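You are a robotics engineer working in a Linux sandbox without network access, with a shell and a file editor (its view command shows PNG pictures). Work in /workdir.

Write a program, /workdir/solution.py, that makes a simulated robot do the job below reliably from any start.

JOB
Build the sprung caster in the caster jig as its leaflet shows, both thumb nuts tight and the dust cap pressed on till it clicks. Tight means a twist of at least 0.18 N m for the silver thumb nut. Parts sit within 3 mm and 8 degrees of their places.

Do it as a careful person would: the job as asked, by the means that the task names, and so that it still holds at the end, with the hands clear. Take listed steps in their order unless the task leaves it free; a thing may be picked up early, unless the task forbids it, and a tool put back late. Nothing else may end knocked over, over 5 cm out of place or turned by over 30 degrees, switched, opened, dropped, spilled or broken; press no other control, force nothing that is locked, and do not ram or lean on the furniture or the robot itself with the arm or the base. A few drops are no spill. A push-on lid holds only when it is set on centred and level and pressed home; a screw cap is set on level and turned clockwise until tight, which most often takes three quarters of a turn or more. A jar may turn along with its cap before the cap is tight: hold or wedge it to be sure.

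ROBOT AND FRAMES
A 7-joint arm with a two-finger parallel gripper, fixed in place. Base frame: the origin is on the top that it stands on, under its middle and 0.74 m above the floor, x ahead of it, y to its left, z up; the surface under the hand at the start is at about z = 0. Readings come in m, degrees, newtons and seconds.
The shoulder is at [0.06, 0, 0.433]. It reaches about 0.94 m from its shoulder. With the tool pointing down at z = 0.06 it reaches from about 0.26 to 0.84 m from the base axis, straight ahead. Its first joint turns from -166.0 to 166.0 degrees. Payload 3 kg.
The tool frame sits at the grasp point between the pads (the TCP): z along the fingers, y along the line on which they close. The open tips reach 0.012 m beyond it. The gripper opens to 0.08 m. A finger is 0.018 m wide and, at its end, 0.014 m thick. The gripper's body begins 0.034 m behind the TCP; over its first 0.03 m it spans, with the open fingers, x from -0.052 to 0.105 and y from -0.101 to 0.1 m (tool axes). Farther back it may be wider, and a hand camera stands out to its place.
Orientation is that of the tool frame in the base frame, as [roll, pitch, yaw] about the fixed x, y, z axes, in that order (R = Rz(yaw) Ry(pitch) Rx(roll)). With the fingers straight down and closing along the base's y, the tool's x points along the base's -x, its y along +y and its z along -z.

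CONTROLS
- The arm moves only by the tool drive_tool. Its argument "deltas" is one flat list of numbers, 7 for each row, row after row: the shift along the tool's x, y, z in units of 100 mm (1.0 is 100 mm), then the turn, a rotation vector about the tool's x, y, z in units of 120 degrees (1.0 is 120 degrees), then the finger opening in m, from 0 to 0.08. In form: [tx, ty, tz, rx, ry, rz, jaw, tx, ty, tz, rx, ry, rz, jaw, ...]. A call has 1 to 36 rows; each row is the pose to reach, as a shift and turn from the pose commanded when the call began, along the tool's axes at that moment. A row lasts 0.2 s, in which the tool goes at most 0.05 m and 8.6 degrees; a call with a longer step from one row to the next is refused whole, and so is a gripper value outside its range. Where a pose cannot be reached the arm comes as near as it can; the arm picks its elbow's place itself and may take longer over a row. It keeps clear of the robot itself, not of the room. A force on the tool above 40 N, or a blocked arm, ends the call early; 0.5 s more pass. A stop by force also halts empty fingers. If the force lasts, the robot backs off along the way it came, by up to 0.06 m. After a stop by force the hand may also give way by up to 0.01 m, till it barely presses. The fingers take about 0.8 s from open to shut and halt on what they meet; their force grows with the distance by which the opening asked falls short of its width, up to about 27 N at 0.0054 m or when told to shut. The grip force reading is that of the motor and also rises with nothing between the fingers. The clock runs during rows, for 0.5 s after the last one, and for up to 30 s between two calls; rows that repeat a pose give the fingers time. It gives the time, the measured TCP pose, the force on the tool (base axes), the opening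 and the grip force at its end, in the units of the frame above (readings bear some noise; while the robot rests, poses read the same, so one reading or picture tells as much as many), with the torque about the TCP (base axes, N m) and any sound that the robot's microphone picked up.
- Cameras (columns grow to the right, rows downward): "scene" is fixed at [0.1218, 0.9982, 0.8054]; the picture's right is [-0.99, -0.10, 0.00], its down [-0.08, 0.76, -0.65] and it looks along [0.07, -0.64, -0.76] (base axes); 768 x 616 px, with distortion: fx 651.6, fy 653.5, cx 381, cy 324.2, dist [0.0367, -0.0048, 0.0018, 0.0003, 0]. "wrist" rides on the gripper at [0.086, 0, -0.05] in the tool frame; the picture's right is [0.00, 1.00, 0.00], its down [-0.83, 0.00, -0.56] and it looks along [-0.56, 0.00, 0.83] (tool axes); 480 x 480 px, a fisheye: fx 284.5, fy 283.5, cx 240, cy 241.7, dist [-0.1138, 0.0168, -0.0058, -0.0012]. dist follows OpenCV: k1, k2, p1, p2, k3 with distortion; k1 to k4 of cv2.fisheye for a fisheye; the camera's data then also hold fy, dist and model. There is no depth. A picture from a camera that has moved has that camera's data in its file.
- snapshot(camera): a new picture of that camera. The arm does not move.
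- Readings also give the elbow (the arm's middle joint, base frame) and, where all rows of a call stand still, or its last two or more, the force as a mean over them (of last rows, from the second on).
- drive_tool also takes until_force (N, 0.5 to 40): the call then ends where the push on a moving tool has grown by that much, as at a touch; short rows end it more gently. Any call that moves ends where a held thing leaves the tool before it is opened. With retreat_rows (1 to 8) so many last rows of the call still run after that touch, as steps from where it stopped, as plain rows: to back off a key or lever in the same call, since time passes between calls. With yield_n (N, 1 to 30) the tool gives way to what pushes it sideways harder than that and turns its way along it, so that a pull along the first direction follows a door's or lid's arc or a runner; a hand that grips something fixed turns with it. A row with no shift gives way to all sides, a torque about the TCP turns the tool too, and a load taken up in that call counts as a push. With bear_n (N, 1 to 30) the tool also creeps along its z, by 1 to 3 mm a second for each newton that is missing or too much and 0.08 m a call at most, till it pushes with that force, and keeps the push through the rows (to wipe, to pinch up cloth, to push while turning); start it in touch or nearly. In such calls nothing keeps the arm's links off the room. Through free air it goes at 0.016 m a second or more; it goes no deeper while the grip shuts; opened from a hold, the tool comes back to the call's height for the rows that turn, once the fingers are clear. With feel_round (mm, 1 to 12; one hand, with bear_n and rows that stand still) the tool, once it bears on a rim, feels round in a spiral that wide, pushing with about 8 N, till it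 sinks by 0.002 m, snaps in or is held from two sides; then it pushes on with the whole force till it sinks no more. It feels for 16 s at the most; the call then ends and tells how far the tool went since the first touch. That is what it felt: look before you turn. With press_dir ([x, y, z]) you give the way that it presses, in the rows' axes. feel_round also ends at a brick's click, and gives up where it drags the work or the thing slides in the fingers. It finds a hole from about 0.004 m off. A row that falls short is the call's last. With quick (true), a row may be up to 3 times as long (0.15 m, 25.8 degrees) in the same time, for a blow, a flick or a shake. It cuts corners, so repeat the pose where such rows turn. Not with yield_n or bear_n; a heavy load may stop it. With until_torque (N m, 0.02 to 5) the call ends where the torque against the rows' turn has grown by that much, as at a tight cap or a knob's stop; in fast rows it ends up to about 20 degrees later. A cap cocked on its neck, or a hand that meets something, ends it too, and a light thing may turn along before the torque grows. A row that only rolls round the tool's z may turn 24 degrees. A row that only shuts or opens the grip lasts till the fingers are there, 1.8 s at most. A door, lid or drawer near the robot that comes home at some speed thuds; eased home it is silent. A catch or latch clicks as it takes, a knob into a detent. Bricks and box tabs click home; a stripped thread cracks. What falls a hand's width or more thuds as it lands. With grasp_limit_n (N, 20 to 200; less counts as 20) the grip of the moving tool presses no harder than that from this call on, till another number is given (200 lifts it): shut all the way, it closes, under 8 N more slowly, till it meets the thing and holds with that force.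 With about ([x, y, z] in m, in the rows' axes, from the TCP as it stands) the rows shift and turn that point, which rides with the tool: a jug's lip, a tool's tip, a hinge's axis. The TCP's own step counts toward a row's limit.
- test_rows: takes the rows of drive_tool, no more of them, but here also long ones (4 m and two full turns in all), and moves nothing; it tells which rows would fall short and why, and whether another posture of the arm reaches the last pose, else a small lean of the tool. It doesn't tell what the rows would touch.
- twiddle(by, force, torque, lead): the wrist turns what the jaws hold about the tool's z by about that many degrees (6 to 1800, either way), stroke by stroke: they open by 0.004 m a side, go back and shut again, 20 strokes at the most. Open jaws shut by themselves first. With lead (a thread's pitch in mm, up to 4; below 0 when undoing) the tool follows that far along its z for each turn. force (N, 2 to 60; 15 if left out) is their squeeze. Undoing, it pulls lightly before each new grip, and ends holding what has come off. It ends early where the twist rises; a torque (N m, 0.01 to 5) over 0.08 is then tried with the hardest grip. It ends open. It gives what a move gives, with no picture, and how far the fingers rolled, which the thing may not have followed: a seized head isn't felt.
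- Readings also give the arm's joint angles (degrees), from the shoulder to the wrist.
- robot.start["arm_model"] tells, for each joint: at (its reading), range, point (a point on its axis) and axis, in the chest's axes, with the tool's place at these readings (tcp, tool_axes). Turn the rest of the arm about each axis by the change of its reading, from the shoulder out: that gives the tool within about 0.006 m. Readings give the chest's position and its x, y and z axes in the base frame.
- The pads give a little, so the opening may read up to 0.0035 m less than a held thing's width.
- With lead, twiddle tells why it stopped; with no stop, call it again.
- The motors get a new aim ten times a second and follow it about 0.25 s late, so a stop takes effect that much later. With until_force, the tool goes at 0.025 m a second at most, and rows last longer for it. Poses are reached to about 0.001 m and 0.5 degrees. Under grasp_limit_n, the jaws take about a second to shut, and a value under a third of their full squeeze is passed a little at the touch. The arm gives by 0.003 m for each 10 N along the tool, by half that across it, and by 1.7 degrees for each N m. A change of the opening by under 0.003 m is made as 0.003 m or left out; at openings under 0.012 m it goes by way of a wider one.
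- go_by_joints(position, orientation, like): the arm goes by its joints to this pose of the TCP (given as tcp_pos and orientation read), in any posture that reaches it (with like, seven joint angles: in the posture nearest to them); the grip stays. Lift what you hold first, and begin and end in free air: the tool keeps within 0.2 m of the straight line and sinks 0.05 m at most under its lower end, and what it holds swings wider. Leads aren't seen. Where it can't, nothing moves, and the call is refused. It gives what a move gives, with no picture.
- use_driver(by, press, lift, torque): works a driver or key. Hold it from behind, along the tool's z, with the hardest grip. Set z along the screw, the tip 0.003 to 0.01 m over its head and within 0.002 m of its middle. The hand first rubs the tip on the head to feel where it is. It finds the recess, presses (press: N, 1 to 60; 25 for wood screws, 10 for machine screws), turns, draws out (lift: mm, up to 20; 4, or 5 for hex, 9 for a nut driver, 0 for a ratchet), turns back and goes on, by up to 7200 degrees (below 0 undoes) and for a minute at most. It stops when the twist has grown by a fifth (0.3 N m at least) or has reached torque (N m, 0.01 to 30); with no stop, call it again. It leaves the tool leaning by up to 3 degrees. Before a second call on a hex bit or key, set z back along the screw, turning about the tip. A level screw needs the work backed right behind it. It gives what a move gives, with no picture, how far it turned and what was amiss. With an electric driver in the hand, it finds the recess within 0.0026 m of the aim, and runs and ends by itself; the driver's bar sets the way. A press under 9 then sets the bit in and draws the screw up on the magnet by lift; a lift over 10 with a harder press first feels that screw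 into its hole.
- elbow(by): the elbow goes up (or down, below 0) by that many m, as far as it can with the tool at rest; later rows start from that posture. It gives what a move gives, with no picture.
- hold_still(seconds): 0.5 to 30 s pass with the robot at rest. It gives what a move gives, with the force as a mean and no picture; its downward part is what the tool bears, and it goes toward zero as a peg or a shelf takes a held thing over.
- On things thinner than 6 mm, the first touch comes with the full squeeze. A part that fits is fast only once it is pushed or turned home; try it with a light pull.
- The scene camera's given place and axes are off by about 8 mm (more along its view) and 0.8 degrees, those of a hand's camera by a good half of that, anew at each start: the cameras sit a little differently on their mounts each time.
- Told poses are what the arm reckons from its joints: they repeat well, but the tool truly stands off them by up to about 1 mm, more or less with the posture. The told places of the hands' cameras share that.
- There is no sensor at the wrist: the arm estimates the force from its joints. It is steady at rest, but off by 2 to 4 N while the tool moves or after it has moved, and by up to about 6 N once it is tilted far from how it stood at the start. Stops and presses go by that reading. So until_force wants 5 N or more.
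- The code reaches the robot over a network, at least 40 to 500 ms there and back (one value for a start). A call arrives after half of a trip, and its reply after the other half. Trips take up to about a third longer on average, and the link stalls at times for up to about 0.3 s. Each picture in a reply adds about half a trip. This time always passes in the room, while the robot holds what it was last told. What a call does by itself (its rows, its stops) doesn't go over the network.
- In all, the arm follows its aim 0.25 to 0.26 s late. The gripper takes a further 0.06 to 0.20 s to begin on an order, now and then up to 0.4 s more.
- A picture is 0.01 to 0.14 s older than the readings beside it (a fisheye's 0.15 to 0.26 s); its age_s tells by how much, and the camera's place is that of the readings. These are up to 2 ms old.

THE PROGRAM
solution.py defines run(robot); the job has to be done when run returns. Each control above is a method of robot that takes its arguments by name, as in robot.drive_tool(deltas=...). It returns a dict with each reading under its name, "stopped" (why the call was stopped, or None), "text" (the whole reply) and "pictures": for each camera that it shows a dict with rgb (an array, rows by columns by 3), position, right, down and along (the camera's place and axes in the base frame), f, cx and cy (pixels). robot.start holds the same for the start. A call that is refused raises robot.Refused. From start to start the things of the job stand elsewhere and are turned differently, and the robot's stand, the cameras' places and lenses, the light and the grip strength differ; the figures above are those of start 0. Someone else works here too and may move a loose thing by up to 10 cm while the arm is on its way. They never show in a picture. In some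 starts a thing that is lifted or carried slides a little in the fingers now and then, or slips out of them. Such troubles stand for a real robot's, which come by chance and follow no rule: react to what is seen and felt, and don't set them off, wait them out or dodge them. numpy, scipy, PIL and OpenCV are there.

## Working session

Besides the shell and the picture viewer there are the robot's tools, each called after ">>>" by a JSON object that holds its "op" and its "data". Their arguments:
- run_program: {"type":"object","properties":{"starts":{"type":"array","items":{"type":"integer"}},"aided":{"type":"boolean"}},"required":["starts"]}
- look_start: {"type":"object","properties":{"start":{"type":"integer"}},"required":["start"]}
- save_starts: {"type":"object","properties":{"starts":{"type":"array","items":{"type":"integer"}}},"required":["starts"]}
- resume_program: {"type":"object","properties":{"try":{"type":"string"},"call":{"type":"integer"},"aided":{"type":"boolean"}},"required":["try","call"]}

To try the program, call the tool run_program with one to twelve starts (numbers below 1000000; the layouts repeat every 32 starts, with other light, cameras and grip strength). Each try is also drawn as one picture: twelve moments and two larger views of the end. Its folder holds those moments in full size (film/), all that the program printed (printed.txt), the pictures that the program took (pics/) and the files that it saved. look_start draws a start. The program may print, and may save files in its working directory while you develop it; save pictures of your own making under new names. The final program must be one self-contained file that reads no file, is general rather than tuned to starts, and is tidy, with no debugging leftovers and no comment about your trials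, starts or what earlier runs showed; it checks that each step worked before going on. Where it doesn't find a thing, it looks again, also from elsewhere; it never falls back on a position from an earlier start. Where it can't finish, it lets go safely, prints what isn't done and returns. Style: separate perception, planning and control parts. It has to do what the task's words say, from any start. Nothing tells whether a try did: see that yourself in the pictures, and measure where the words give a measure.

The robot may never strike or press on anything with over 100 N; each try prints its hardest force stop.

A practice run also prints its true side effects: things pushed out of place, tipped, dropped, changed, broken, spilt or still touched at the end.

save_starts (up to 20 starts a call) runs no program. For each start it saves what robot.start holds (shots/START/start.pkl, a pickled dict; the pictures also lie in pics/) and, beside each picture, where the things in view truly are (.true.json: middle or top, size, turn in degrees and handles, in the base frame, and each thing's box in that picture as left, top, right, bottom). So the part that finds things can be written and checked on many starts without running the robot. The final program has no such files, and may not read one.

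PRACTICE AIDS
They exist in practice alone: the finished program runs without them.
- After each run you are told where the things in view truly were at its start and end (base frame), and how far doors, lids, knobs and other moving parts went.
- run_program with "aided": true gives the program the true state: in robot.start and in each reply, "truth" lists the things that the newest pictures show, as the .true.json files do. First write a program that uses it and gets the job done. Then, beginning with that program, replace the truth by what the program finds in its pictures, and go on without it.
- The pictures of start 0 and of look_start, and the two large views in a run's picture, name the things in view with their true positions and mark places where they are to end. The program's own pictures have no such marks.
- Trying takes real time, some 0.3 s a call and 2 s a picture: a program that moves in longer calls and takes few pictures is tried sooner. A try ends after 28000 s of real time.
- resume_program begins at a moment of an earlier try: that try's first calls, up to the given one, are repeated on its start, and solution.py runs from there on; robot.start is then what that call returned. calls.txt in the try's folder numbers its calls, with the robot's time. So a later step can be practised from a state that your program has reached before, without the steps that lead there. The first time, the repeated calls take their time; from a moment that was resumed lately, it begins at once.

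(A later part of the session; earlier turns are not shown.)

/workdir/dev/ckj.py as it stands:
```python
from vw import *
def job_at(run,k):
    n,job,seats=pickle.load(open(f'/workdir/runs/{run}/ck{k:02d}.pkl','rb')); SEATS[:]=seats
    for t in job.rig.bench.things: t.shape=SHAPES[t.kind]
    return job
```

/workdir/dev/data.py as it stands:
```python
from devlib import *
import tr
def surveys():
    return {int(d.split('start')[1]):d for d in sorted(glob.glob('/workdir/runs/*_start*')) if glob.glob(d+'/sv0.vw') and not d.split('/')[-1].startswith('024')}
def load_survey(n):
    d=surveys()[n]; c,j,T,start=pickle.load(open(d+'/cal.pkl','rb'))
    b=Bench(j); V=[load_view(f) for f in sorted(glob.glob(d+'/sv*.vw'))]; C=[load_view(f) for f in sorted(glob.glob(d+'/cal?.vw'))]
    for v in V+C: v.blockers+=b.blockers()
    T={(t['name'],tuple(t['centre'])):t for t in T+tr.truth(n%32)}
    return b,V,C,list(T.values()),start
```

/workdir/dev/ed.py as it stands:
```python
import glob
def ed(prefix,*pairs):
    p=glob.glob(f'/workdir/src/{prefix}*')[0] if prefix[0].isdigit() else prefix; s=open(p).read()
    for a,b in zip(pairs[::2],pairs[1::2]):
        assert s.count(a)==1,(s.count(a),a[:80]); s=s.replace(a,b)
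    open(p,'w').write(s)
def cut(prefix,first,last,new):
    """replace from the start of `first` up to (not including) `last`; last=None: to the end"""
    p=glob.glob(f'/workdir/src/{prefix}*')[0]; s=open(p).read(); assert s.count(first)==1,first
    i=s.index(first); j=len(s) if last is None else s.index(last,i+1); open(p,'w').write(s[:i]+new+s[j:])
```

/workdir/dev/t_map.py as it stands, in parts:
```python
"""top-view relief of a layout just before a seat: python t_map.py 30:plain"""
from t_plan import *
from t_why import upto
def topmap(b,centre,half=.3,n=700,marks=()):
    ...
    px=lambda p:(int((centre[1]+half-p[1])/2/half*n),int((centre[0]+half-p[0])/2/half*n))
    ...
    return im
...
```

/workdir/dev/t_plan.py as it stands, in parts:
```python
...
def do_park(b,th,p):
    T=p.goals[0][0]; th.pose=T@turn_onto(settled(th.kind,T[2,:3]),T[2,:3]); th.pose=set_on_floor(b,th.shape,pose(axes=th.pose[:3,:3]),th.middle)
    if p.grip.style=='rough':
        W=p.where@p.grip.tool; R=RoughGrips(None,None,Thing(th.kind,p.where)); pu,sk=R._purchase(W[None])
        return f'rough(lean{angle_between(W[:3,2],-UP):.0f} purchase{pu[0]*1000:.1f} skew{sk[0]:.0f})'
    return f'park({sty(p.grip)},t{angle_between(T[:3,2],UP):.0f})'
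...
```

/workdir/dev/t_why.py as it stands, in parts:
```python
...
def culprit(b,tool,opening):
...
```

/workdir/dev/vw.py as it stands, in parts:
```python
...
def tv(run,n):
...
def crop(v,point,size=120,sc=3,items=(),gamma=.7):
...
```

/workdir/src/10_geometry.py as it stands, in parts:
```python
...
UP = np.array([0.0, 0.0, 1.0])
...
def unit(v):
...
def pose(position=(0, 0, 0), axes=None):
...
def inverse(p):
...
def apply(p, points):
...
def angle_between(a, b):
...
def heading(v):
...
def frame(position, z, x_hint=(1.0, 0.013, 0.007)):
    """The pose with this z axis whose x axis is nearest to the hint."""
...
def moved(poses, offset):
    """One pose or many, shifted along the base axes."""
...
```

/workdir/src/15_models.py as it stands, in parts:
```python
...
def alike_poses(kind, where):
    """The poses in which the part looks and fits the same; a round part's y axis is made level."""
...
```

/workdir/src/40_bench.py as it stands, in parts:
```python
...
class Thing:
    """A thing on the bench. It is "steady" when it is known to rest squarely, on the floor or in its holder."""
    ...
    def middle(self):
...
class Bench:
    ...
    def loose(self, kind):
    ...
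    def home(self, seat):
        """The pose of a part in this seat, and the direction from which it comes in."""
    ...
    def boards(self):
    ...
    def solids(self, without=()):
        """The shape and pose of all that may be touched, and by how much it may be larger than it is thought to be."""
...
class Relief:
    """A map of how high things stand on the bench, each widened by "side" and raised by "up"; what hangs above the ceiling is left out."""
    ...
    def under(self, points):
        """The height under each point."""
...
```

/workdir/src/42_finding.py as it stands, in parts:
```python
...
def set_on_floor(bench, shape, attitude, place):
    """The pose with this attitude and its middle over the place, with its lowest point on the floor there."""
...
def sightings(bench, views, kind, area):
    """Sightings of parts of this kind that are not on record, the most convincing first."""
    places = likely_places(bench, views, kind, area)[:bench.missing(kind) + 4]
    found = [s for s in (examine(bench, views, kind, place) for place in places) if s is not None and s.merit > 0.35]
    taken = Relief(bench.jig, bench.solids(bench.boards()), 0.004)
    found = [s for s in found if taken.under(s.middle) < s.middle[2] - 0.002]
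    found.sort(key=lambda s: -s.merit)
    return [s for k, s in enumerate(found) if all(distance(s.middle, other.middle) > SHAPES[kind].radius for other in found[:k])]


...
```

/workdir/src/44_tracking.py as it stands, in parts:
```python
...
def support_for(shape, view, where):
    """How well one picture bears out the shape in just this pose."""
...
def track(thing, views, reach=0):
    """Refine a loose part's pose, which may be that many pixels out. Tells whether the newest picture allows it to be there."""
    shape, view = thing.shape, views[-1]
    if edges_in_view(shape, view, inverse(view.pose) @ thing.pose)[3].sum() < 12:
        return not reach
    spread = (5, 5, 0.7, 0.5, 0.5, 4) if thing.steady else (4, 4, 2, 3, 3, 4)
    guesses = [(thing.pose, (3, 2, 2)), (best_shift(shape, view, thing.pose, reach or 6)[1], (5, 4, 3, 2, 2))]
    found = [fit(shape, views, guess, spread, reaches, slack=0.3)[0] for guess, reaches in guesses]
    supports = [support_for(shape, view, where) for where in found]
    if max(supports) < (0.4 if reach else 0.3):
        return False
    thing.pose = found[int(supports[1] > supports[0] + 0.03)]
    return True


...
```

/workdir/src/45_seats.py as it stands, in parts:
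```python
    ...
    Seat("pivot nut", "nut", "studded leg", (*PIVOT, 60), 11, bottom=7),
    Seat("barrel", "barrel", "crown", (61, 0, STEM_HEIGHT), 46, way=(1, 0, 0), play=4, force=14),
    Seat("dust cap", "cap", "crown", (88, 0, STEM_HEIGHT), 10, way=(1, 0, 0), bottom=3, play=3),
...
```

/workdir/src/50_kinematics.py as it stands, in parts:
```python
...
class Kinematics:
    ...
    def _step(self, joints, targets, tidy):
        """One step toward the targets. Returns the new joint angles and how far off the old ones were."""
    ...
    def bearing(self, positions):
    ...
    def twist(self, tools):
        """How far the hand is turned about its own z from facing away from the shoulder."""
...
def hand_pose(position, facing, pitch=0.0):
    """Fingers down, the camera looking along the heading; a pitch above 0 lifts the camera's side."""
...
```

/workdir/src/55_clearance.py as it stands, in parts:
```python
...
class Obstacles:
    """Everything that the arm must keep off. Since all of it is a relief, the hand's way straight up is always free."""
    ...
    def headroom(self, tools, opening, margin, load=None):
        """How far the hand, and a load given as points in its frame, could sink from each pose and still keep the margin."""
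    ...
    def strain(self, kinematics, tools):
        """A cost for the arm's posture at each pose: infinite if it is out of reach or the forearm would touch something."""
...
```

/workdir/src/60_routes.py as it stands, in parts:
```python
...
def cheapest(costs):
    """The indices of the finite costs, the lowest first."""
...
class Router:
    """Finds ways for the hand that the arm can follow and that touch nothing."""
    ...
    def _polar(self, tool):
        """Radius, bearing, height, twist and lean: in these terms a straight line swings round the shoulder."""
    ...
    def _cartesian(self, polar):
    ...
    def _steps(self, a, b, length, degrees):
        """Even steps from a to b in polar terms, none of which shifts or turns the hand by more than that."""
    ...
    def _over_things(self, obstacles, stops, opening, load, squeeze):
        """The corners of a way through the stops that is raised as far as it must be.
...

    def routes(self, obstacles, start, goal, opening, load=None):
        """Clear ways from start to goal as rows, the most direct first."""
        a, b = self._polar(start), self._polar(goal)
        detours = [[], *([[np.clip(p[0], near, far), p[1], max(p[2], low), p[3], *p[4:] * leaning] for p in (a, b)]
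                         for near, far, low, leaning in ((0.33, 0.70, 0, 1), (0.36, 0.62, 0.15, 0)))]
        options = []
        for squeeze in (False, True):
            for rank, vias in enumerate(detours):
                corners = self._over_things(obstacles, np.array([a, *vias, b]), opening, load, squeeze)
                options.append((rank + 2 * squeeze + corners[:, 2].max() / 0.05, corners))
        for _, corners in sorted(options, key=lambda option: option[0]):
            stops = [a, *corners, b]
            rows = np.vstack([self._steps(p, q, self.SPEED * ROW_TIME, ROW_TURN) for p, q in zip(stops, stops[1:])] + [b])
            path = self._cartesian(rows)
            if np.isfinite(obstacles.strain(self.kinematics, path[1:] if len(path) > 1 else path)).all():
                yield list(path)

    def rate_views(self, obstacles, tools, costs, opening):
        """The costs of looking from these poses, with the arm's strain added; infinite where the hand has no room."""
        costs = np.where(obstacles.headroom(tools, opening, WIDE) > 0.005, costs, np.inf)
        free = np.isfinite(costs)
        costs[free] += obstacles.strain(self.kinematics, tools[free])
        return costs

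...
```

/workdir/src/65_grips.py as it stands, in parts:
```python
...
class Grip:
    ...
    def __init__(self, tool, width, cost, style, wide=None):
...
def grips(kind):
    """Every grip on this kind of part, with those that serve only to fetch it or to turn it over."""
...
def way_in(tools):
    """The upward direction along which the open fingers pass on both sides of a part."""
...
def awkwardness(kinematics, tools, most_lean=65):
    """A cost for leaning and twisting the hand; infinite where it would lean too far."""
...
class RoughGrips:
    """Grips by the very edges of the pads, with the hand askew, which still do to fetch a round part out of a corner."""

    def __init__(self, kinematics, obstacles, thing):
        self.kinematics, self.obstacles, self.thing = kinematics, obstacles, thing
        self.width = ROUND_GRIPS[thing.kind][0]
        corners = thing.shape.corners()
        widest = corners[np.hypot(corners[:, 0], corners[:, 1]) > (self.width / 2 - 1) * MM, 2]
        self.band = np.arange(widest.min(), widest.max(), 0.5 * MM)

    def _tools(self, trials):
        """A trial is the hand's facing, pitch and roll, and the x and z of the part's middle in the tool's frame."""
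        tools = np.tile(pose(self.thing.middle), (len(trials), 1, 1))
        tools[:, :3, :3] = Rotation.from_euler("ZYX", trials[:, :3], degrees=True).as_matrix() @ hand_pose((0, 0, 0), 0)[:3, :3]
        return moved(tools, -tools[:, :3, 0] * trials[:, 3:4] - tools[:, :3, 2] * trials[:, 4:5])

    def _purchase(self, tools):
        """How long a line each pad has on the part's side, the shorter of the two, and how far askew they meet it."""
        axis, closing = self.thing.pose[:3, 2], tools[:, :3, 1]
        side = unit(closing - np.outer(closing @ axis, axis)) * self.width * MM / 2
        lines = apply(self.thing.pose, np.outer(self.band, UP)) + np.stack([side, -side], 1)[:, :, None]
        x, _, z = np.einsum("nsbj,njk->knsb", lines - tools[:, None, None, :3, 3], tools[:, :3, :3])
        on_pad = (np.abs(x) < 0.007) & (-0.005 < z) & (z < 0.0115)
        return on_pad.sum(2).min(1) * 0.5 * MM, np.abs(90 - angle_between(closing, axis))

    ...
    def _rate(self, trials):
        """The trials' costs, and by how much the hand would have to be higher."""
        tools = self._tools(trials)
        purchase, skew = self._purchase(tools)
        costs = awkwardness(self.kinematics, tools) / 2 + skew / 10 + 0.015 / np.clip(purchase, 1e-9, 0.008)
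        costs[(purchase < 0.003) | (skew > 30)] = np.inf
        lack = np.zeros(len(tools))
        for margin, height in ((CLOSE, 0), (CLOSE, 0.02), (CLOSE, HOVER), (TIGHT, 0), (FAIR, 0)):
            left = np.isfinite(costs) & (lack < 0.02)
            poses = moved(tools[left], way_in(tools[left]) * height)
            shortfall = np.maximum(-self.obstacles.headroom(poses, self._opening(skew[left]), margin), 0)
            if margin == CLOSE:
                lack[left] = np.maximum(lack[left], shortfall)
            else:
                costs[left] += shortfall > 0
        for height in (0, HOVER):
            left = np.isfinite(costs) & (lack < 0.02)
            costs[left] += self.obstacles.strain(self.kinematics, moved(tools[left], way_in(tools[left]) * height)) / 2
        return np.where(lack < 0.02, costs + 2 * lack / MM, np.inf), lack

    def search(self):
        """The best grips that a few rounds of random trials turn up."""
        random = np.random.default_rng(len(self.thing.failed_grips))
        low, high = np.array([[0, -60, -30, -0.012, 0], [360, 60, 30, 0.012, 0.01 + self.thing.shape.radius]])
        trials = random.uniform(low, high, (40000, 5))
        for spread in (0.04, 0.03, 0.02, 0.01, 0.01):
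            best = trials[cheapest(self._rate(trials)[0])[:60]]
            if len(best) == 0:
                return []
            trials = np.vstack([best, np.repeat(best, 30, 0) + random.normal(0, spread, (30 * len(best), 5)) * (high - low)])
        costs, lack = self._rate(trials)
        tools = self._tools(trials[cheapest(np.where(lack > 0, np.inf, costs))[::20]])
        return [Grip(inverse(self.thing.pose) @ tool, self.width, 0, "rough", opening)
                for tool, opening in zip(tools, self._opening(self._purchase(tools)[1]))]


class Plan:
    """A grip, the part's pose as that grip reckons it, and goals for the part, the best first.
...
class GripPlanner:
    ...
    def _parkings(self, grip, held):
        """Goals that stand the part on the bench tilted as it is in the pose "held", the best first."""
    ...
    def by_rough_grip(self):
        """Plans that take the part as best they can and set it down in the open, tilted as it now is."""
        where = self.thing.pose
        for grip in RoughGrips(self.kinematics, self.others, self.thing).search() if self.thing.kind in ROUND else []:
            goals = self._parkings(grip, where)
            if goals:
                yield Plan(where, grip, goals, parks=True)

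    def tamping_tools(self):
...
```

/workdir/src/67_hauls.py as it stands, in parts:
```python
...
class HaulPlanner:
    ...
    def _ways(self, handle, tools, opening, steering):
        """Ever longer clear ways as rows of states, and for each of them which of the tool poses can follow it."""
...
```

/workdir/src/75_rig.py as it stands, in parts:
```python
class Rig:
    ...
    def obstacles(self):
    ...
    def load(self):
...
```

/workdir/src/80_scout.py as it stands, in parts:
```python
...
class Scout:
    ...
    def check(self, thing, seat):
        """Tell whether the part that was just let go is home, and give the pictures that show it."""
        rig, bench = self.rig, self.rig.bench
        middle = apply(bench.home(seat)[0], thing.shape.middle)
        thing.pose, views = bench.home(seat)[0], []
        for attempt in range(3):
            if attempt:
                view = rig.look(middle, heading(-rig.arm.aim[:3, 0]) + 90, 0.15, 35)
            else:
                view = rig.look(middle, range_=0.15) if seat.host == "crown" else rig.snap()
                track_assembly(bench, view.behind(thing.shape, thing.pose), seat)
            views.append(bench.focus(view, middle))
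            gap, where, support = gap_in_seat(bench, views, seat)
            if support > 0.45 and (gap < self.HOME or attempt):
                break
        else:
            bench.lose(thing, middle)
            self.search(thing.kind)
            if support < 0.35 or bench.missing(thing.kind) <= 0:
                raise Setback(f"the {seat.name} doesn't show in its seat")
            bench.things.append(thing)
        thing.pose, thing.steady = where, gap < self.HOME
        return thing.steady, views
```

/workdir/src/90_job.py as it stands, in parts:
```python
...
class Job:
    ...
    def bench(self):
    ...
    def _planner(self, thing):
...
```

```bash
cd /workdir/dev; python - <<'E'
from ed import *
ed('42',"""    taken = Relief(bench.jig, bench.solids(bench.boards()), 0.004)
    found = [s for s in found if taken.under(s.middle) < s.middle[2] - 0.002]
""","""    solids = bench.solids(bench.boards())
    found = [s for s in found if Relief(bench.jig, solids, 0.004, ceiling=s.middle[2] + 0.006).under(s.middle) < s.middle[2] - 0.002]
""")
ed('44',"""    found = [fit(shape, views, guess, spread, reaches, slack=0.3)[0] for guess, reaches in guesses]
    supports = [support_for(shape, view, where) for where in found]
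    if max(supports) < (0.4 if reach else 0.3):
        return False
    thing.pose = found[int(supports[1] > supports[0] + 0.03)]
    return True
""","""    found, overall = zip(*(fit(shape, views, guess, spread, reaches, slack=0.3) for guess, reaches in guesses))
    newest = [support_for(shape, view, where) for where in found]
    if max(newest) < (0.4 if reach else 0.3):
        return False
    thing.pose = found[int(newest[1] + overall[1] > newest[0] + overall[0] + 0.05)]
    return True
""")
ed('45','46, way=(1, 0, 0), play=4, force=14)','46, way=(1, 0, 0), play=10, force=14)')
ed('80',"""        thing.pose, thing.steady = where, gap < self.HOME
""","""        thing.steady = gap < self.HOME
        thing.pose = moved(where, -gap * bench.home(seat)[1]) if thing.steady else where
""")
E
W=200 ./lg 045_start265 '===== pivot nut' 30;  W=200 ./lg 045_start256 '===== dust' 24
```

```text
[339 t596] ===== pivot nut real 1106 cpu 92 peak 301MB now 177
[339 t596] travel NO WAY to [25.6 -286.1 88.] twist 5 lean 0 
[344 t605] test_rows [-105. -12. 9. 172. 50. 20. -112.] 10 row 6, 7, 8, 9, 10 (row 6: joint 4 at its end (1 is at the shoulder); short by 0.017 m and 2.0 degrees; another posture of the arm reaches th
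[348 t609] test_rows [-121. -24. 25. 172. 47. 33. -108.] 10 row 6, 7, 8, 9, 10 (row 6: joint 4 at its end (1 is at the shoulder); short by 0.017 m and 2.0 degrees; another posture of the arm reaches t
[349 t609] travel NO WAY to [20.7 -280.8 54.2] twist 17 lean 0 
[352 t616] inspect nut v342,352 d[-0.2 0.3 0.] r[-0. -0. 0.3] at [24.8 -309. 7.8] steady True s0.54 TRUE[0.2 0. 0.2] (20s)
[352 t616] _make_way !! the hand can't get at the nut
[352 t616] travel NO WAY to [420.6 -252. 193.] twist -46 lean 0 
[352 t616] travel NO WAY to [389.8 -248.5 193.] twist -74 lean 0 
[352 t616] travel NO WAY to [449.1 -239.5 193.] twist -20 lean 0 
[352 t616] travel NO WAY to [418.2 -236.3 172.5] twist -48 lean 15 
[352 t616] travel NO WAY to [364.8 -230.1 193.] twist -104 lean 0 
[352 t616] travel NO WAY to [419.6 -245.1 232.4] twist -47 lean 0 
[352 t616] travel NO WAY to [467.5 -214.5 193.] twist 6 lean 0 
[352 t616] travel NO WAY to [415. -215. 181.3] twist -50 lean 0 
[352 t616] travel NO WAY to [439.2 -227.1 172.5] twist -20 lean 15 
[352 t616] travel NO WAY to [395.6 -233.7 172.5] twist -77 lean 15 
[352 t616] travel NO WAY to [420.6 -252. 193.] twist -46 lean 0 
[352 t616] travel NO WAY to [389.8 -248.5 193.] twist -74 lean 0 
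[352 t616] travel NO WAY to [449.1 -239.5 193.] twist -20 lean 0 
[352 t616] travel NO WAY to [418.2 -236.3 172.5] twist -48 lean 15 
[352 t616] travel NO WAY to [364.8 -230.1 193.] twist -104 lean 0 
[352 t616] travel NO WAY to [419.6 -245.1 232.4] twist -47 lean 0 
[352 t616] travel NO WAY to [467.5 -214.5 193.] twist 6 lean 0 
[352 t616] travel NO WAY to [415. -215. 181.3] twist -50 lean 0 
[352 t616] travel NO WAY to [439.2 -227.1 172.5] twist -20 lean 15 
[352 t616] travel NO WAY to [395.6 -233.7 172.5] twist -77 lean 15 
[352 t616] travel NO WAY to [420.6 -252. 193.] twist -46 lean 0 
[352 t616] travel NO WAY to [389.8 -248.5 193.] twist -74 lean 0 
[352 t616] travel NO WAY to [449.1 -239.5 193.] twist -20 lean 0 
[460 t683] ===== dust cap real 1353 cpu 116 peak 309MB now 189
[463 t686] track_assembly v463 d[0.2 0. 0.] r[-0. -0. -0.2] TT 
[466 t690] track_board narrow board v466 True d[0.4 0.2 0.] r[0. 0. 0.1] 
[466 t690] track cap v466 True d[-0. -0. -0.2] r[-0.1 -0.1 -0.4] s0.75 TRUE[-0.9 0.8 0.6] tilt 90 
[466 t690] inspect cap v466 d[0.2 0.2 -0.2] r[-0.1 -0.1 -0.3] at [377.9 127.2 25.4] tilt 90 steady True s0.66 TRUE[-0.9 0.8 0.6] tilt 90 
[469 t693] track cap v466,469 True d[0.3 0.1 -0.6] r[-0.2 -0.2 -0.1] s0.77 TRUE[-1.2 0.6 1.2] tilt 90 
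[471 t697] _descend lag [-1. -0.1 0.4] aim [0. 0. 0.] F[-3.1 0.4 1.5] 
[472 t697] track cap v466,469,472 True d[0. 0.1 0.] r[-0.1 -0.1 0.3] s0.73 TRUE[-1.2 0.5 1.2] tilt 90 
[474 t699] track_in_hand v474 d[0.2 -0.6 -0.] r[0. 0. 0.2] s0.60 TRUE[-1. 0.9 1.1] tilt 90 
[474 t699] grasp cap True style ('across', 100, 3) w30.8 twist 104 lean 11 (14s)
[478 t705] drive stopped in row 9: the held thing left the tool; the commanded pose is F[-1.4 -0.3 1.8] w0.0 {} thud  
[478 t705] travel !! the arm stopped on its way: stopped in row 9: the held thing left the tool; the commanded pose is now the measured one
[481 t709] _check_hold !! the cap has slipped out of the fingers
[484 t711] track_assembly v484 d[0.2 -0.3 0.] r[0. -0. -0.3] TT 
[493 t719] sightings cap  
[548 t807] sightings cap  (10s)
[548 t807] search cap (124s)
[551 t819] track_assembly v551 d[0.7 0.6 0.] r[0. -0. 0.] TT 
[560 t828] sightings cap  
[616 t920] sightings cap  (9s)
[616 t920] search cap (129s)
[619 t932] track_assembly v619 d[-0. 0.2 0.] r[0. -0. -0.1] TT 
[628 t941] sightings cap  
[684 t1035] sightings cap  (8s)
```

```bash
cd /workdir/dev; cat > t_a.py <<'E'
from ckj import *
from t_map import topmap
job=job_at('045_start265',11); b=job.bench; kin=job.kinematics
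th=b.loose('nut')[0]; th.pose=tv('045_start265',352).bench.loose('nut')[0].pose; th.pose=set_on_floor(b,th.shape,np.eye(4),th.middle)
print(th.middle,np.degrees(kin.low),np.degrees(kin.high))
cv2.imwrite('v.png',topmap(b,th.middle))
O=Obstacles(b); opts=[(w,g) for w in alike_poses(th.kind,th.pose) for g in grips(th.kind)]
T=np.array([w@g.tool for w,g in opts]); ok=np.isfinite(awkwardness(kin,T)); opts=[o for o,k in zip(opts,ok) if k]; T=T[ok]
wide=np.array([g.wide for _,g in opts])
room=np.min([O.headroom(moved(T,way_in(T)*h),wide,TIGHT) for h in (0,.02,.05)],0); free=room>-1e-4
print(len(T),free.sum())
def solve(targets,j3,j5,tidy):
    joints = np.tile(np.radians([0, 30, j3, 125, j5, 25, 0]), (len(targets), 1))
    joints[:, 0], joints[:, 6] = np.radians(kin.bearing(targets[:, :3, 3])-j3/2), -np.radians(kin.twist(targets))
    for step in range(60): joints,miss=kin._step(joints,targets,step<tidy)
    return joints,miss
for seed in ((0,0,6),(40,0,0),(-40,0,0),(60,-40,0),(-60,40,0)):
    j,m=solve(T[free],*seed); print(seed,(m<.001).sum())
    for k in np.argsort(m)[:3]: print('   ',opts[np.flatnonzero(free)[k]][1].style,round(kin.twist(T[free][k])),np.degrees(j[k]).round(),m[k].round(4))
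E
python t_a.py; grep -h 'test_rows' ../runs/045_start265/log.txt | cut -c1-300; python - <<'E'
import pickle
s=pickle.load(open('/workdir/shots/9/start.pkl','rb')); print(s['arm_model']['range'])
E
```

```text
[ 0.0251 -0.3093  0.0078] [-159.  -94. -159.   38. -159.  -30. -199.] [159.  94. 159. 172. 159. 176. 109.]
1560 30
(0, 0, 6) 0
    (6, 'across', -10, 11) 22 [-109.   44.    7.  160.   -0.  -30.  -29.] 0.0155
    ('across', -30, 9) -9 [ 26.  94. -37. 154. 159.  50. -41.] 0.0177
    ('across', -30, 7) -9 [ 26.  94. -37. 154. 159.  50. -42.] 0.0179
(40, 0, 0) 0
    (6, 'across', -10, 11) 22 [-109.   44.    7.  160.   -0.  -30.  -29.] 0.0155
    (-6, 'across', -30, 11) -9 [   3.  -64. -136.  155. -159.   52.  109.] 0.016
    (6, 'across', -10, 11) -9 [-91.  43.  -3. 160.  -0. -30.  12.] 0.0194
(-40, 0, 0) 0
    (6, 'across', -10, 11) 22 [-109.   44.    7.  160.   -0.  -30.  -29.] 0.0155
    (-6, 'across', -30, 11) -9 [   3.  -64. -136.  155. -159.   52.  109.] 0.016
    ('across', -30, 9) -9 [   4.  -64. -137.  155. -159.   53.  109.] 0.019
(60, -40, 0) 0
    (6, 'across', -10, 11) 22 [-109.   44.    7.  160.   -0.  -30.  -29.] 0.0155
    (6, 'across', -10, 11) -9 [-91.  43.  -3. 160.  -0. -30.  12.] 0.0194
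    (6, 'across', -10, 11) 7 [-100.   43.    2.  160.   -0.  -30.   -9.] 0.0197
(-60, 40, 0) 6
    ('across', -20, 7) 22 [ -92.   38.   -3.  145.  159.   24. -178.] 0.0
    (-6, 'across', -20, 11) 21 [ -92.   37.   -3.  145.  159.   23. -178.] 0.0
    ('across', -20, 9) 22 [ -92.   38.   -3.  146.  159.   24. -178.] 0.0
[344 t605] test_rows [-105.  -12.    9.  172.   50.   20. -112.] 10 row 6, 7, 8, 9, 10 (row 6: joint 4 at its end (1 is at the shoulder); short by 0.017 m and 2.0 degrees; another posture of the arm reaches the last pose
[345 t605] test_rows [-105.  -12.    9.  172.   50.   20. -112.] 10 row 6, 7, 8, 9, 10 (row 6: joint 4 at its end (1 is at the shoulder); short by 0.017 m and 2.0 degrees; another posture of the arm reaches the last pose
[348 t609] test_rows [-121.  -24.   25.  172.   47.   33. -108.] 10 row 6, 7, 8, 9, 10 (row 6: joint 4 at its end (1 is at the shoulder); short by 0.017 m and 2.0 degrees; another posture of the arm reaches the last pose
[349 t609] test_rows [-121.  -24.   25.  172.   47.   33. -108.] 10 row 6, 7, 8, 9, 10 (row 6: joint 4 at its end (1 is at the shoulder); short by 0.017 m and 2.0 degrees; another posture of the arm reaches the last pose
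[[-164.0, 164.0], [-99.0, 99.0], [-164.0, 164.0], [6.0, 174.0], [-164.0, 164.0], [-33.0, 179.0], [-209.0, 119.0]]
```

View /workdir/dev/v.png

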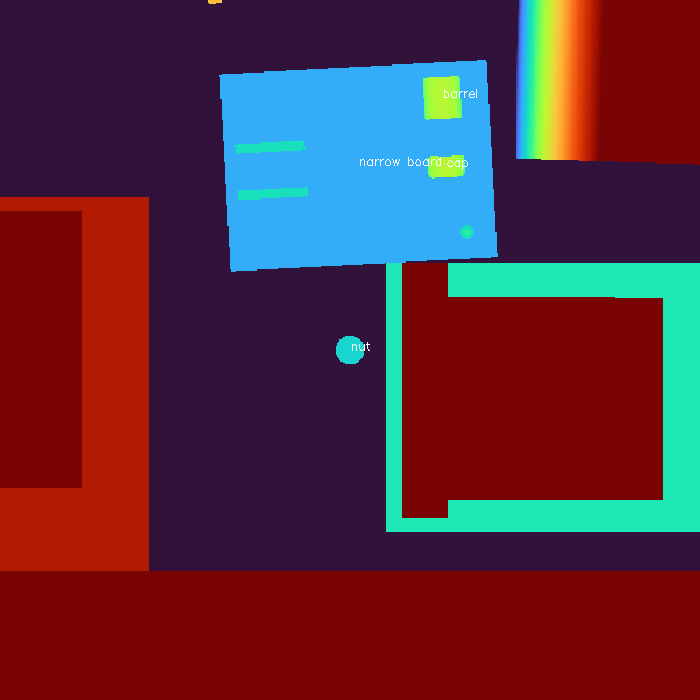

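```bash
cd /workdir/dev; cat > t_a.py <<'E'
from ckj import *
job=job_at('045_start265',11); b=job.bench; kin=job.kinematics
a=tv('045_start265',352).tool; R=Router(kin); O=Obstacles(b)
print(R._polar(a).round(2),np.degrees(kin.solve(a)).round(),O.strain(kin,a[None]))
goal=hand_pose((.42,-.252,.193),kin.bearing([.42,-.252,0])-46)
real=O.strain
def spy(k,path):
    r=real(k,path); J=kin.solve(path)
    print(len(path),'bad',[(int(i),'ik' if np.isnan(J[i,0]) else 'arm',R._polar(path[i]).round(2).tolist()) for i in np.flatnonzero(~np.isfinite(r))[[0,-1]]] if not np.isfinite(r).all() else None)
    return r
O.strain=spy
print(len(list(R.routes(O,a,goal,.03))))
E
python t_a.py
```

```text
[  0.29 -97.64   0.11  16.34  -0.    -0.1    0.  ] [[-98.  17.   0. 171.   0.  -8. -16.]] [0.]
17 bad [(0, 'ik', [0.29, -96.82, 0.17, 15.52, -0.0, -0.1, 0.0]), (2, 'ik', [0.3, -91.8, 0.21, 10.53, -0.0, -0.09, -0.0])]
19 bad [(0, 'ik', [0.29, -97.64, 0.17, 16.34, -0.0, -0.1, 0.0]), (1, 'ik', [0.3, -97.64, 0.19, 16.34, -0.0, -0.1, 0.0])]
16 bad [(0, 'ik', [0.3, -94.36, 0.16, 13.08, -0.0, -0.09, -0.0]), (1, 'ik', [0.3, -92.72, 0.19, 11.45, -0.0, -0.09, 0.0])]
19 bad [(0, 'ik', [0.3, -97.64, 0.19, 16.34, -0.0, -0.09, 0.0]), (0, 'ik', [0.3, -97.64, 0.19, 16.34, -0.0, -0.09, 0.0])]
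19 bad [(0, 'ik', [0.3, -97.64, 0.17, 16.34, -0.0, -0.1, 0.0]), (1, 'ik', [0.3, -97.64, 0.19, 16.34, -0.0, -0.1, 0.0])]
19 bad [(0, 'ik', [0.3, -97.64, 0.19, 16.34, -0.0, -0.08, 0.0]), (0, 'ik', [0.3, -97.64, 0.19, 16.34, -0.0, -0.08, 0.0])]
0
```

```bash
cd /workdir/dev; python - <<'E'
from ed import *
cut('60','    def routes(self','    def rate_views',"""    def _likely_ways(self, obstacles, a, b, opening, load):
        \"\"\"The corners of the direct way and of those through the middle of the arm's range, the lowest and plainest first.\"\"\"
        detours = [[], *([[np.clip(p[0], near, far), p[1], max(p[2], low), p[3], *p[4:] * leaning] for p in (a, b)]
                         for near, far, low, leaning in ((0.33, 0.70, 0, 1), (0.36, 0.62, 0.15, 0)))]
        options = []
        for squeeze in (False, True):
            for rank, vias in enumerate(detours):
                corners = self._over_things(obstacles, np.array([a, *vias, b]), opening, load, squeeze)
                options.append((rank + 2 * squeeze + corners[:, 2].max() / 0.05, corners))
        return [corners for _, corners in sorted(options, key=lambda option: option[0])]

    def _ways_out(self, obstacles, end, opening, load):
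        \"\"\"Stops that lead from a pose in a tight corner to the middle of the arm's range, found by random trials.\"\"\"
        random = np.random.default_rng(0)
        spread = np.array([0.03, 12, 0.03, 20, 12, 12, 0])
        ways = [end[None]]
        for _ in range(5):
            ways = [np.vstack([ways[k % len(ways)], ways[k % len(ways)][-1] + random.normal(UP[2:] * [0, 0, 0.02, 0, 0, 0, 0], spread)]) for k in range(60)]
        return ways

    def routes(self, obstacles, start, goal, opening, load=None):
        \"\"\"Clear ways from start to goal as rows, the most direct first.\"\"\"
        a, b = self._polar(start), self._polar(goal)
        for corners in self._likely_ways(obstacles, a, b, opening, load):
            stops = [a, *corners, b]
            rows = np.vstack([self._steps(p, q, self.SPEED * ROW_TIME, ROW_TURN) for p, q in zip(stops, stops[1:])] + [b])
            path = self._cartesian(rows)
            if np.isfinite(obstacles.strain(self.kinematics, path[1:] if len(path) > 1 else path)).all():
                yield list(path)

""")
E
sed -n 1,231p ../src/10_geometry.py | grep -n -A6 -e '^def between' -e '^def moved' -e '^def circle' -e '^def frame' -e '^import' -e '^from' | head -70
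```

```text
1:from contextlib import suppress
2:from copy import copy
3:from functools import cached_property, lru_cache
4:from itertools import chain, islice
5-
6:import cv2
7:import numpy as np
8:from scipy import ndimage
9:from scipy.optimize import least_squares
10:from scipy.spatial import ConvexHull
11:from scipy.spatial.transform import Rotation
12-
13-MM = 0.001
14-UP = np.array([0.0, 0.0, 1.0])
15-
16-
17-# =============================================================================
--
73:def frame(position, z, x_hint=(1.0, 0.013, 0.007)):
74-    """The pose with this z axis whose x axis is nearest to the hint."""
75-    z = unit(z)
76-    y = unit(np.cross(z, x_hint))
77-    return pose(position, np.column_stack([np.cross(y, z), y, z]))
78-
79-
--
85:def moved(poses, offset):
86-    """One pose or many, shifted along the base axes."""
87-    result = np.array(poses)
88-    result[..., :3, 3] += offset
89-    return result
90-
91-
--
97:def between(a, b, share):
98-    """The pose that share of the way from a to b."""
99-    rotation = np.radians(rotation_vector(inverse(a) @ b)) * share
100-    return pose(a[:3, 3] + share * (b[:3, 3] - a[:3, 3]), a[:3, :3] @ cv2.Rodrigues(rotation)[0])
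101-
102-
103:def circle(radius, centre=(0, 0), count=24):
104-    a = 2 * np.pi * np.arange(count) / count
105-    return np.column_stack([np.cos(a), np.sin(a)]) * radius + centre
106-
107-
108-def divided(corners, counts):
109-    """A closed outline with each side cut into that many pieces."""
```

```bash
cd /workdir/dev; python - <<'E'
from ed import *
cut('60','    def _likely_ways(self','    def rate_views',"""    def _ways(self, obstacles, a, b, opening, load):
        \"\"\"The corners of the direct way and of those through the middle of the arm's range, the lowest and plainest first.\"\"\"
        detours = [[], *([[np.clip(p[0], near, far), p[1], max(p[2], low), p[3], *p[4:] * leaning] for p in (a, b)]
                         for near, far, low, leaning in ((0.33, 0.70, 0, 1), (0.36, 0.62, 0.15, 0)))]
        options = []
        for squeeze in (False, True):
            for rank, vias in enumerate(detours):
                corners = self._over_things(obstacles, np.array([a, *vias, b]), opening, load, squeeze)
                options.append((rank + 2 * squeeze + corners[:, 2].max() / 0.05, corners))
        return [corners for _, corners in sorted(options, key=lambda option: option[0])]

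    def _escape(self, obstacles, start, opening, load):
        \"\"\"Stops that wind out of a tight corner and up toward the middle of the arm's range, found by random trials.\"\"\"
        random, ways = np.random.default_rng(0), start[None, None]
        for _ in range(10):
            ways_so_far = ways[np.arange(80) % len(ways)]
            steps = random.uniform(-1, 1, (80, 7)) * [0.025, 6, 0.025, 8, 6, 6, 0]
            stops = ways_so_far[:, -1] + steps
            costs = np.abs(stops[:, 0] - 0.45) + np.abs(stops[:, 2] - 0.3) + np.linalg.norm(stops[:, 4:], axis=1) / 1000
            for share, margin in ((0.5, TIGHT), (0, ROOMY)):
                costs[obstacles.headroom(self._cartesian(stops - share * steps), opening, margin, load) < 0] = np.inf
            best = cheapest(costs + obstacles.strain(self.kinematics, self._cartesian(stops)) / 100)[:5]
            if len(best):
                ways = np.concatenate([ways_so_far, stops[:, None]], 1)[best]
        return ways[0]

    def routes(self, obstacles, start, goal, opening, load=None):
        \"\"\"Clear ways from start to goal as rows, the most direct first.\"\"\"
        a, b, found = self._polar(start), self._polar(goal), False
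        for cornered in (False, True):
            lead_in = self._escape(obstacles, a, opening, load) if cornered else [a]
            for corners in self._ways(obstacles, lead_in[-1], b, opening, load):
                stops = [*lead_in, *corners, b]
                rows = np.vstack([self._steps(p, q, self.SPEED * ROW_TIME, ROW_TURN) for p, q in zip(stops, stops[1:])] + [b])
                path = self._cartesian(rows)
                if np.isfinite(obstacles.strain(self.kinematics, path[1:] if len(path) > 1 else path)).all():
                    found = True
                    yield list(path)
            if found:
                return

""")
ed('65',"""        \"\"\"A trial is the hand's facing, pitch and roll, and the x and z of the part's middle in the tool's frame.\"\"\"
""","""        \"\"\"A trial is the hand's facing, pitch and roll, the x and z of the part's middle in the tool's frame, and a bias.\"\"\"
""","""    def _purchase(self, tools):
        \"\"\"How long a line each pad has on the part's side, the shorter of the two, and how far askew they meet it.\"\"\"
        axis, closing = self.thing.pose[:3, 2], tools[:, :3, 1]
        side = unit(closing - np.outer(closing @ axis, axis)) * self.width * MM / 2
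        lines = apply(self.thing.pose, np.outer(self.band, UP)) + np.stack([side, -side], 1)[:, :, None]
""","""    def _purchase(self, tools, bias=0.0):
        \"\"\"How long a line each pad has on the part's side, the shorter of the two, and how far askew they meet it.

        The lines may lie off the part's widest place by the bias, as a share of its radius: friction still holds it there.
        \"\"\"
        axis, closing = self.thing.pose[:3, 2], tools[:, :3, 1]
        side = unit(closing - np.outer(closing @ axis, axis)) * self.width * MM / 2
        aside = np.cross(axis, side) * np.reshape(bias, (-1, 1))
        lines = apply(self.thing.pose, np.outer(self.band, UP)) + np.stack([aside + side, aside - side], 1)[:, :, None]
""","""        purchase, skew = self._purchase(tools)
        costs = awkwardness(self.kinematics, tools) / 2 + skew / 10 + 0.015 / np.clip(purchase, 1e-9, 0.008)
        costs[(purchase < 0.003) | (skew > 30)] = np.inf
""","""        bias = trials[:, 5] * self.most_bias
        purchase, skew = self._purchase(tools, bias)
        costs = awkwardness(self.kinematics, tools) / 2 + skew / 10 + 0.015 / np.clip(purchase, 1e-9, 0.008) + 10 * np.abs(bias)
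        costs[(purchase < 0.003) | (skew > 30) | (np.abs(trials[:, 5]) > 1)] = np.inf
""","""    def __init__(self, kinematics, obstacles, thing):
        self.kinematics, self.obstacles, self.thing = kinematics, obstacles, thing
        self.width""","""    def __init__(self, kinematics, obstacles, thing, most_bias):
        self.kinematics, self.obstacles, self.thing, self.most_bias = kinematics, obstacles, thing, most_bias
        self.width""",
"""[[0, -60, -30, -0.012, 0], [360, 60, 30, 0.012, 0.01 + self.thing.shape.radius]])
        trials = random.uniform(low, high, (40000, 5))""","""[[0, -60, -30, -0.016, 0, -1], [360, 60, 30, 0.016, 0.01 + self.thing.shape.radius, 1]])
        trials = random.uniform(low, high, (50000, 6))""",
"(30 * len(best), 5))","(30 * len(best), 6))",
"""        for grip in RoughGrips(self.kinematics, self.others, self.thing).search() if self.thing.kind in ROUND else []:
            goals = self._parkings(grip, where)
            if goals:
                yield Plan(where, grip, goals, parks=True)
""","""        for most_bias in (0, 0.5) if self.thing.kind in ROUND else ():
            for grip in RoughGrips(self.kinematics, self.others, self.thing, most_bias).search():
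                goals = self._parkings(grip, where)
                if goals:
                    yield Plan(where, grip, goals, parks=True)
""")
ed('/workdir/dev/t_plan.py','RoughGrips(None,None,Thing(th.kind,p.where))','RoughGrips(None,None,Thing(th.kind,p.where),0)')
E
cat > t_a.py <<'E'
from ckj import *
job=job_at('045_start265',11); b=job.bench; kin=job.kinematics
a=tv('045_start265',352).tool; R=Router(kin); O=Obstacles(b)
goal=hand_pose((.42,-.252,.193),kin.bearing([.42,-.252,0])-46)
t=time.time(); rs=list(R.routes(O,a,goal,.03)); print(len(rs),time.time()-t); print(R._escape(O,R._polar(a),.03,None).round(2))
def show(job,th):
    b=job.bench; P=job._planner(th); t=time.time()
    for p in islice(P.by_rough_grip(),4):
        W=p.where@p.grip.tool; G=RoughGrips(None,None,th,0)
        print('pitch/lean',angle_between(W[:3,2],-UP).round(),'roll',(90-angle_between(W[:3,1],UP)).round(),'twist',job.kinematics.twist(W).round(),'mid in tool',(apply(inverse(W),th.middle)*1000).round(1),[float(G._purchase(W[None],x)[0][0]*1000) for x in (-.5,-.3,0,.3,.5)],np.degrees(job.kinematics.solve(W)).round(),round(time.time()-t,1))
        print('   route in',len(list(R.routes(Obstacles(b),hand_pose((.42,0,.2),0),moved(W,way_in(W)*HOVER),p.grip.wide))),'out',len(list(R.routes(Obstacles(b,(th,)),moved(W,way_in(W)*HOVER),hand_pose((.42,0,.2),0),p.grip.wide,apply(inverse(W)@th.pose,th.shape.points)))))
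th=b.loose('nut')[0]; th.pose=tv('045_start265',352).bench.loose('nut')[0].pose; th.pose=set_on_floor(b,th.shape,np.eye(4),th.middle); show(job,th)
print(268); job=job_at('045_start268',11); R=Router(job.kinematics)
import re
n=[int(re.match(r'\[(\d+)',l)[1]) for l in open('../runs/045_start268/log.txt') if ' inspect nut v' in l][-1]
th=job.bench.loose('nut')[0]; th.pose=tv('045_start268',n).bench.loose('nut')[0].pose; print(th.middle); show(job,th)
E
python t_a.py
```

```text
6 0.6779336929321289
[[   0.29  -97.64    0.11   16.34   -0.     -0.1     0.  ]
 [   0.29  -98.32    0.13    8.99    2.78    1.27    0.  ]
 [   0.29  -93.59    0.15    9.53    1.31    3.83    0.  ]
 [   0.28  -93.34    0.17   12.77   -2.21    9.43    0.  ]
 [   0.29  -98.2     0.18   12.64    1.66    5.57    0.  ]
 [   0.31  -95.36    0.21   10.1     1.85    7.14    0.  ]
 [   0.33  -92.62    0.22    7.8    -0.68    8.24    0.  ]
 [   0.35  -97.77    0.24   15.58   -4.73   10.69    0.  ]
 [   0.37 -101.5     0.26    9.55   -6.87    8.52    0.  ]
 [   0.38 -102.9     0.28   12.62   -8.81    6.36    0.  ]
 [   0.41  -98.99    0.29   16.54   -4.2     0.39    0.  ]]
pitch/lean 4.0 roll 3.0 twist 7.0 mid in tool [-7.7  0.   8.2] [0.0, 0.0, 0.0, 10.5, 10.5] [[-105.   44.    5.  159.    0.  -26.  -12.]] 5.7
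   route in 6 out 6
pitch/lean 5.0 roll 3.0 twist 2.0 mid in tool [-6.6  0.   7.3] [0.0, 0.0, 10.0, 10.5, 10.5] [[-106.   44.    6.  159.    0.  -26.   -8.]] 6.1
   route in 6 out 6
pitch/lean 4.0 roll 2.0 twist 3.0 mid in tool [-7.9 -0.   7.2] [0.0, 0.0, 0.0, 10.5, 10.5] [[-102.   44.    3.  159.    0.  -27.   -6.]] 6.4
   route in 6 out 6
pitch/lean 4.0 roll 2.0 twist 11.0 mid in tool [-7.7  0.   7.8] [0.0, 0.0, 0.0, 10.5, 10.5] [[-105.   44.    5.  159.    0.  -26.  -16.]] 6.7
   route in 6 out 6
268
[0.1643 0.3534 0.0071]
```

```bash
cd /workdir/dev; cat > t_a.py <<'E'
from ckj import *
from t_map import topmap
import re
job=job_at('045_start268',11); R=Router(job.kinematics); b=job.bench
n=[int(re.match(r'\[(\d+)',l)[1]) for l in open('../runs/045_start268/log.txt') if ' inspect nut v' in l][-1]
v=tv('045_start268',n); th=job.bench.loose('nut')[0]; th.pose=v.bench.loose('nut')[0].pose; print(th.middle,apply(inverse(b.jig),th.middle),th.pose[:3,2])
m=topmap(b,th.middle,.25,480)
cv2.imwrite('v.png',np.hstack([m,crop(v,th.middle,300,1.6,[(th.shape,th.pose),(FIXTURE_SHAPE,b.jig)])]))
G=RoughGrips(job.kinematics,Obstacles(b,(th,)),th,.5)
rng=np.random.default_rng(0)
low, high = np.array([[0, -60, -30, -0.016, 0, -1], [360, 60, 30, 0.016, 0.01 + th.shape.radius, 1]])
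trials=rng.uniform(low,high,(50000,6))
for sp in (.04,.03,.02,.01,.01,.01,.005,.005):
    c,l=G._rate(trials); k=cheapest(c); print(len(k),trials[k[0]].round(3),c[k[0]],l[k[0]],l[k].min())
    best=trials[k[:60]]; trials=np.vstack([best,np.repeat(best,30,0)+rng.normal(0,sp,(30*len(best),6))*(high-low)])
E
python t_a.py
```

```text
[0.1643 0.3534 0.0071] [-0.3924  0.1286  0.0073] [-0.0031 -0.01    0.9999]Traceback (most recent call last):
  File "/workdir/dev/t_a.py", line 14, in <module>
    c,l=G._rate(trials); k=cheapest(c); print(len(k),trials[k[0]].round(3),c[k[0]],l[k[0]],l[k].min())
                                                            ~^^^
IndexError: index 0 is out of bounds for axis 0 with size 0
```

View /workdir/dev/v.png

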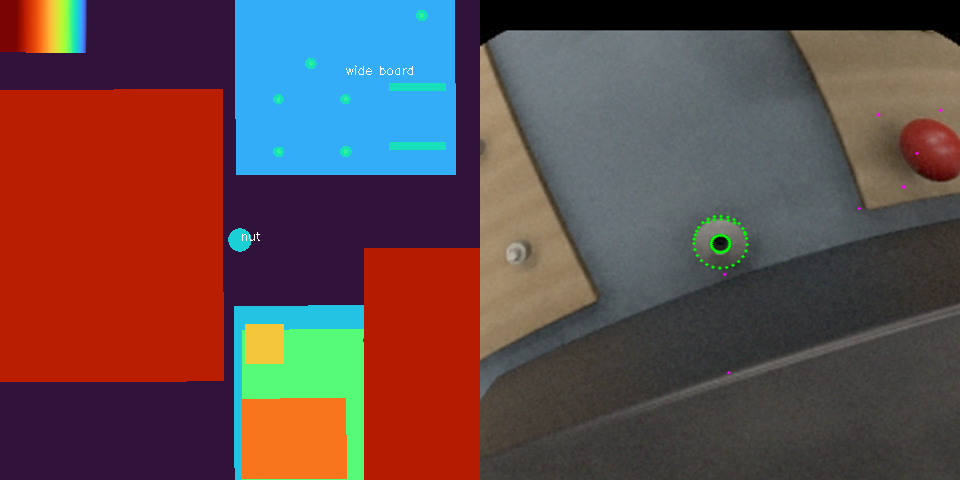

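```bash
cd /workdir/dev; cat > t_a.py <<'E'
from ckj import *
from t_why import culprit
import re
job=job_at('045_start268',11); R=Router(job.kinematics); b=job.bench; kin=job.kinematics
n=[int(re.match(r'\[(\d+)',l)[1]) for l in open('../runs/045_start268/log.txt') if ' inspect nut v' in l][-1]
v=tv('045_start268',n); th=job.bench.loose('nut')[0]; th.pose=v.bench.loose('nut')[0].pose
O=Obstacles(b,(th,)); G=RoughGrips(job.kinematics,O,th,.5)
rng=np.random.default_rng(0); f=heading(-b.jig[:3,1])
for name,low,high in (('bump to wall',[f-12, -45, -10, -0.022, 0, -1], [f+12, -20, 10, -0.005, 0.022, 1]),('camera to wall',[f+160, 30, -20, 0.0, 0, -1], [f+200, 70, 20, 0.022, 0.022, 1])):
    trials=rng.uniform(low,high,(100000,6)); T=G._tools(trials); pu,sk=G._purchase(T,trials[:,5]*.5); ok=pu>=.003
    trials,T=trials[ok],T[ok]; room=O.headroom(T,.033,CLOSE); ik=np.isfinite(kin.solve(T[room>-.02])[:,0])
    print(name,ok.sum(),(room>-.02).sum(),(room>0).sum(),ik.sum(),kin.twist(T[0]))
    b.things.remove(th)
    for k in np.argsort(-room)[:3]: print('  ',trials[k].round(3),room[k].round(4),culprit(b,T[k],.033),np.degrees(kin.solve(T[k])).round())
    b.things.append(th)
E
python t_a.py
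```

```text
bump to wall 8903 0 0 0 197.7177692818018
   [-90.084 -20.078  -3.822  -0.005   0.016   0.393] -0.0912 ('fixture', [9, -20, 12], [144, 369, 7]) [[  76.   40.   -1.  137.   -2.   23. -193.]]
   [-89.091 -20.54    1.483  -0.005   0.006   0.258] -0.0916 ('fixture', [9, 16, 2], [180, 369, 7]) [[  83.   41.   -6.  138.   -6.   21. -187.]]
   [-89.502 -23.668  -0.016  -0.005   0.011   0.436] -0.0918 ('fixture', [9, 31, 5], [195, 369, 6]) [[  81.   41.   -5.  135.   -5.   27. -188.]]
camera to wall 17021 0 0 0 31.953556454913212
   [89.336 30.816 -1.622  0.     0.016 -0.735] -0.0874 ('fixture', [-9, 31, 2], [133, 369, 14]) [[ 82.  42.  -5. 131.  -7.  37.  -5.]]
   [92.805 30.125  0.032  0.     0.008 -0.759] -0.0878 ('fixture', [-9, -31, -6], [194, 370, 14]) [[ 82.  43.  -5. 132.  -7.  35.  -8.]]
   [92.782 33.381  2.272  0.     0.013  0.012] -0.0878 ('fixture', [-9, -31, -2], [195, 371, 14]) [[ 81.  43.  -4. 129.  -6.  41. -10.]]
```

```bash
cd /workdir/dev; sed -i 's/f=heading(-b.jig\[:3,1\])/f=heading(b.jig[:3,1])/' t_a.py; python t_a.py
```

```text
bump to wall 9002 312 0 0 18.514668038711733
   [ 90.758 -29.62    6.792  -0.006   0.017   0.806] -0.0015 ('fixture', [-53, -17, -36], [187, 369, 74]) [[nan nan nan nan nan nan nan]]
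   [ 96.563 -30.889   6.621  -0.008   0.016   0.84 ] -0.0017 ('floor', [9, -31, 12], [197, 342, -1]) [[nan nan nan nan nan nan nan]]
   [ 90.978 -29.457   7.958  -0.008   0.016   0.757] -0.002 ('fixture', [3, 94, -34], [79, 311, 56]) [[nan nan nan nan nan nan nan]]
camera to wall 17051 969 2 0 212.97809406171905
   [282.359  35.045  -4.595   0.      0.015  -0.385] 0.0011 ('fixture', [23, 101, -34], [268, 371, 54]) [[nan nan nan nan nan nan nan]]
   [278.854  35.448  -6.412   0.005   0.018  -0.975] 0.0005 ('floor', [-9, 31, 12], [197, 346, 1]) [[nan nan nan nan nan nan nan]]
   [280.003  34.301  -4.955   0.004   0.015  -0.628] -0.0005 ('floor', [-9, 31, 12], [197, 348, 0]) [[nan nan nan nan nan nan nan]]
```

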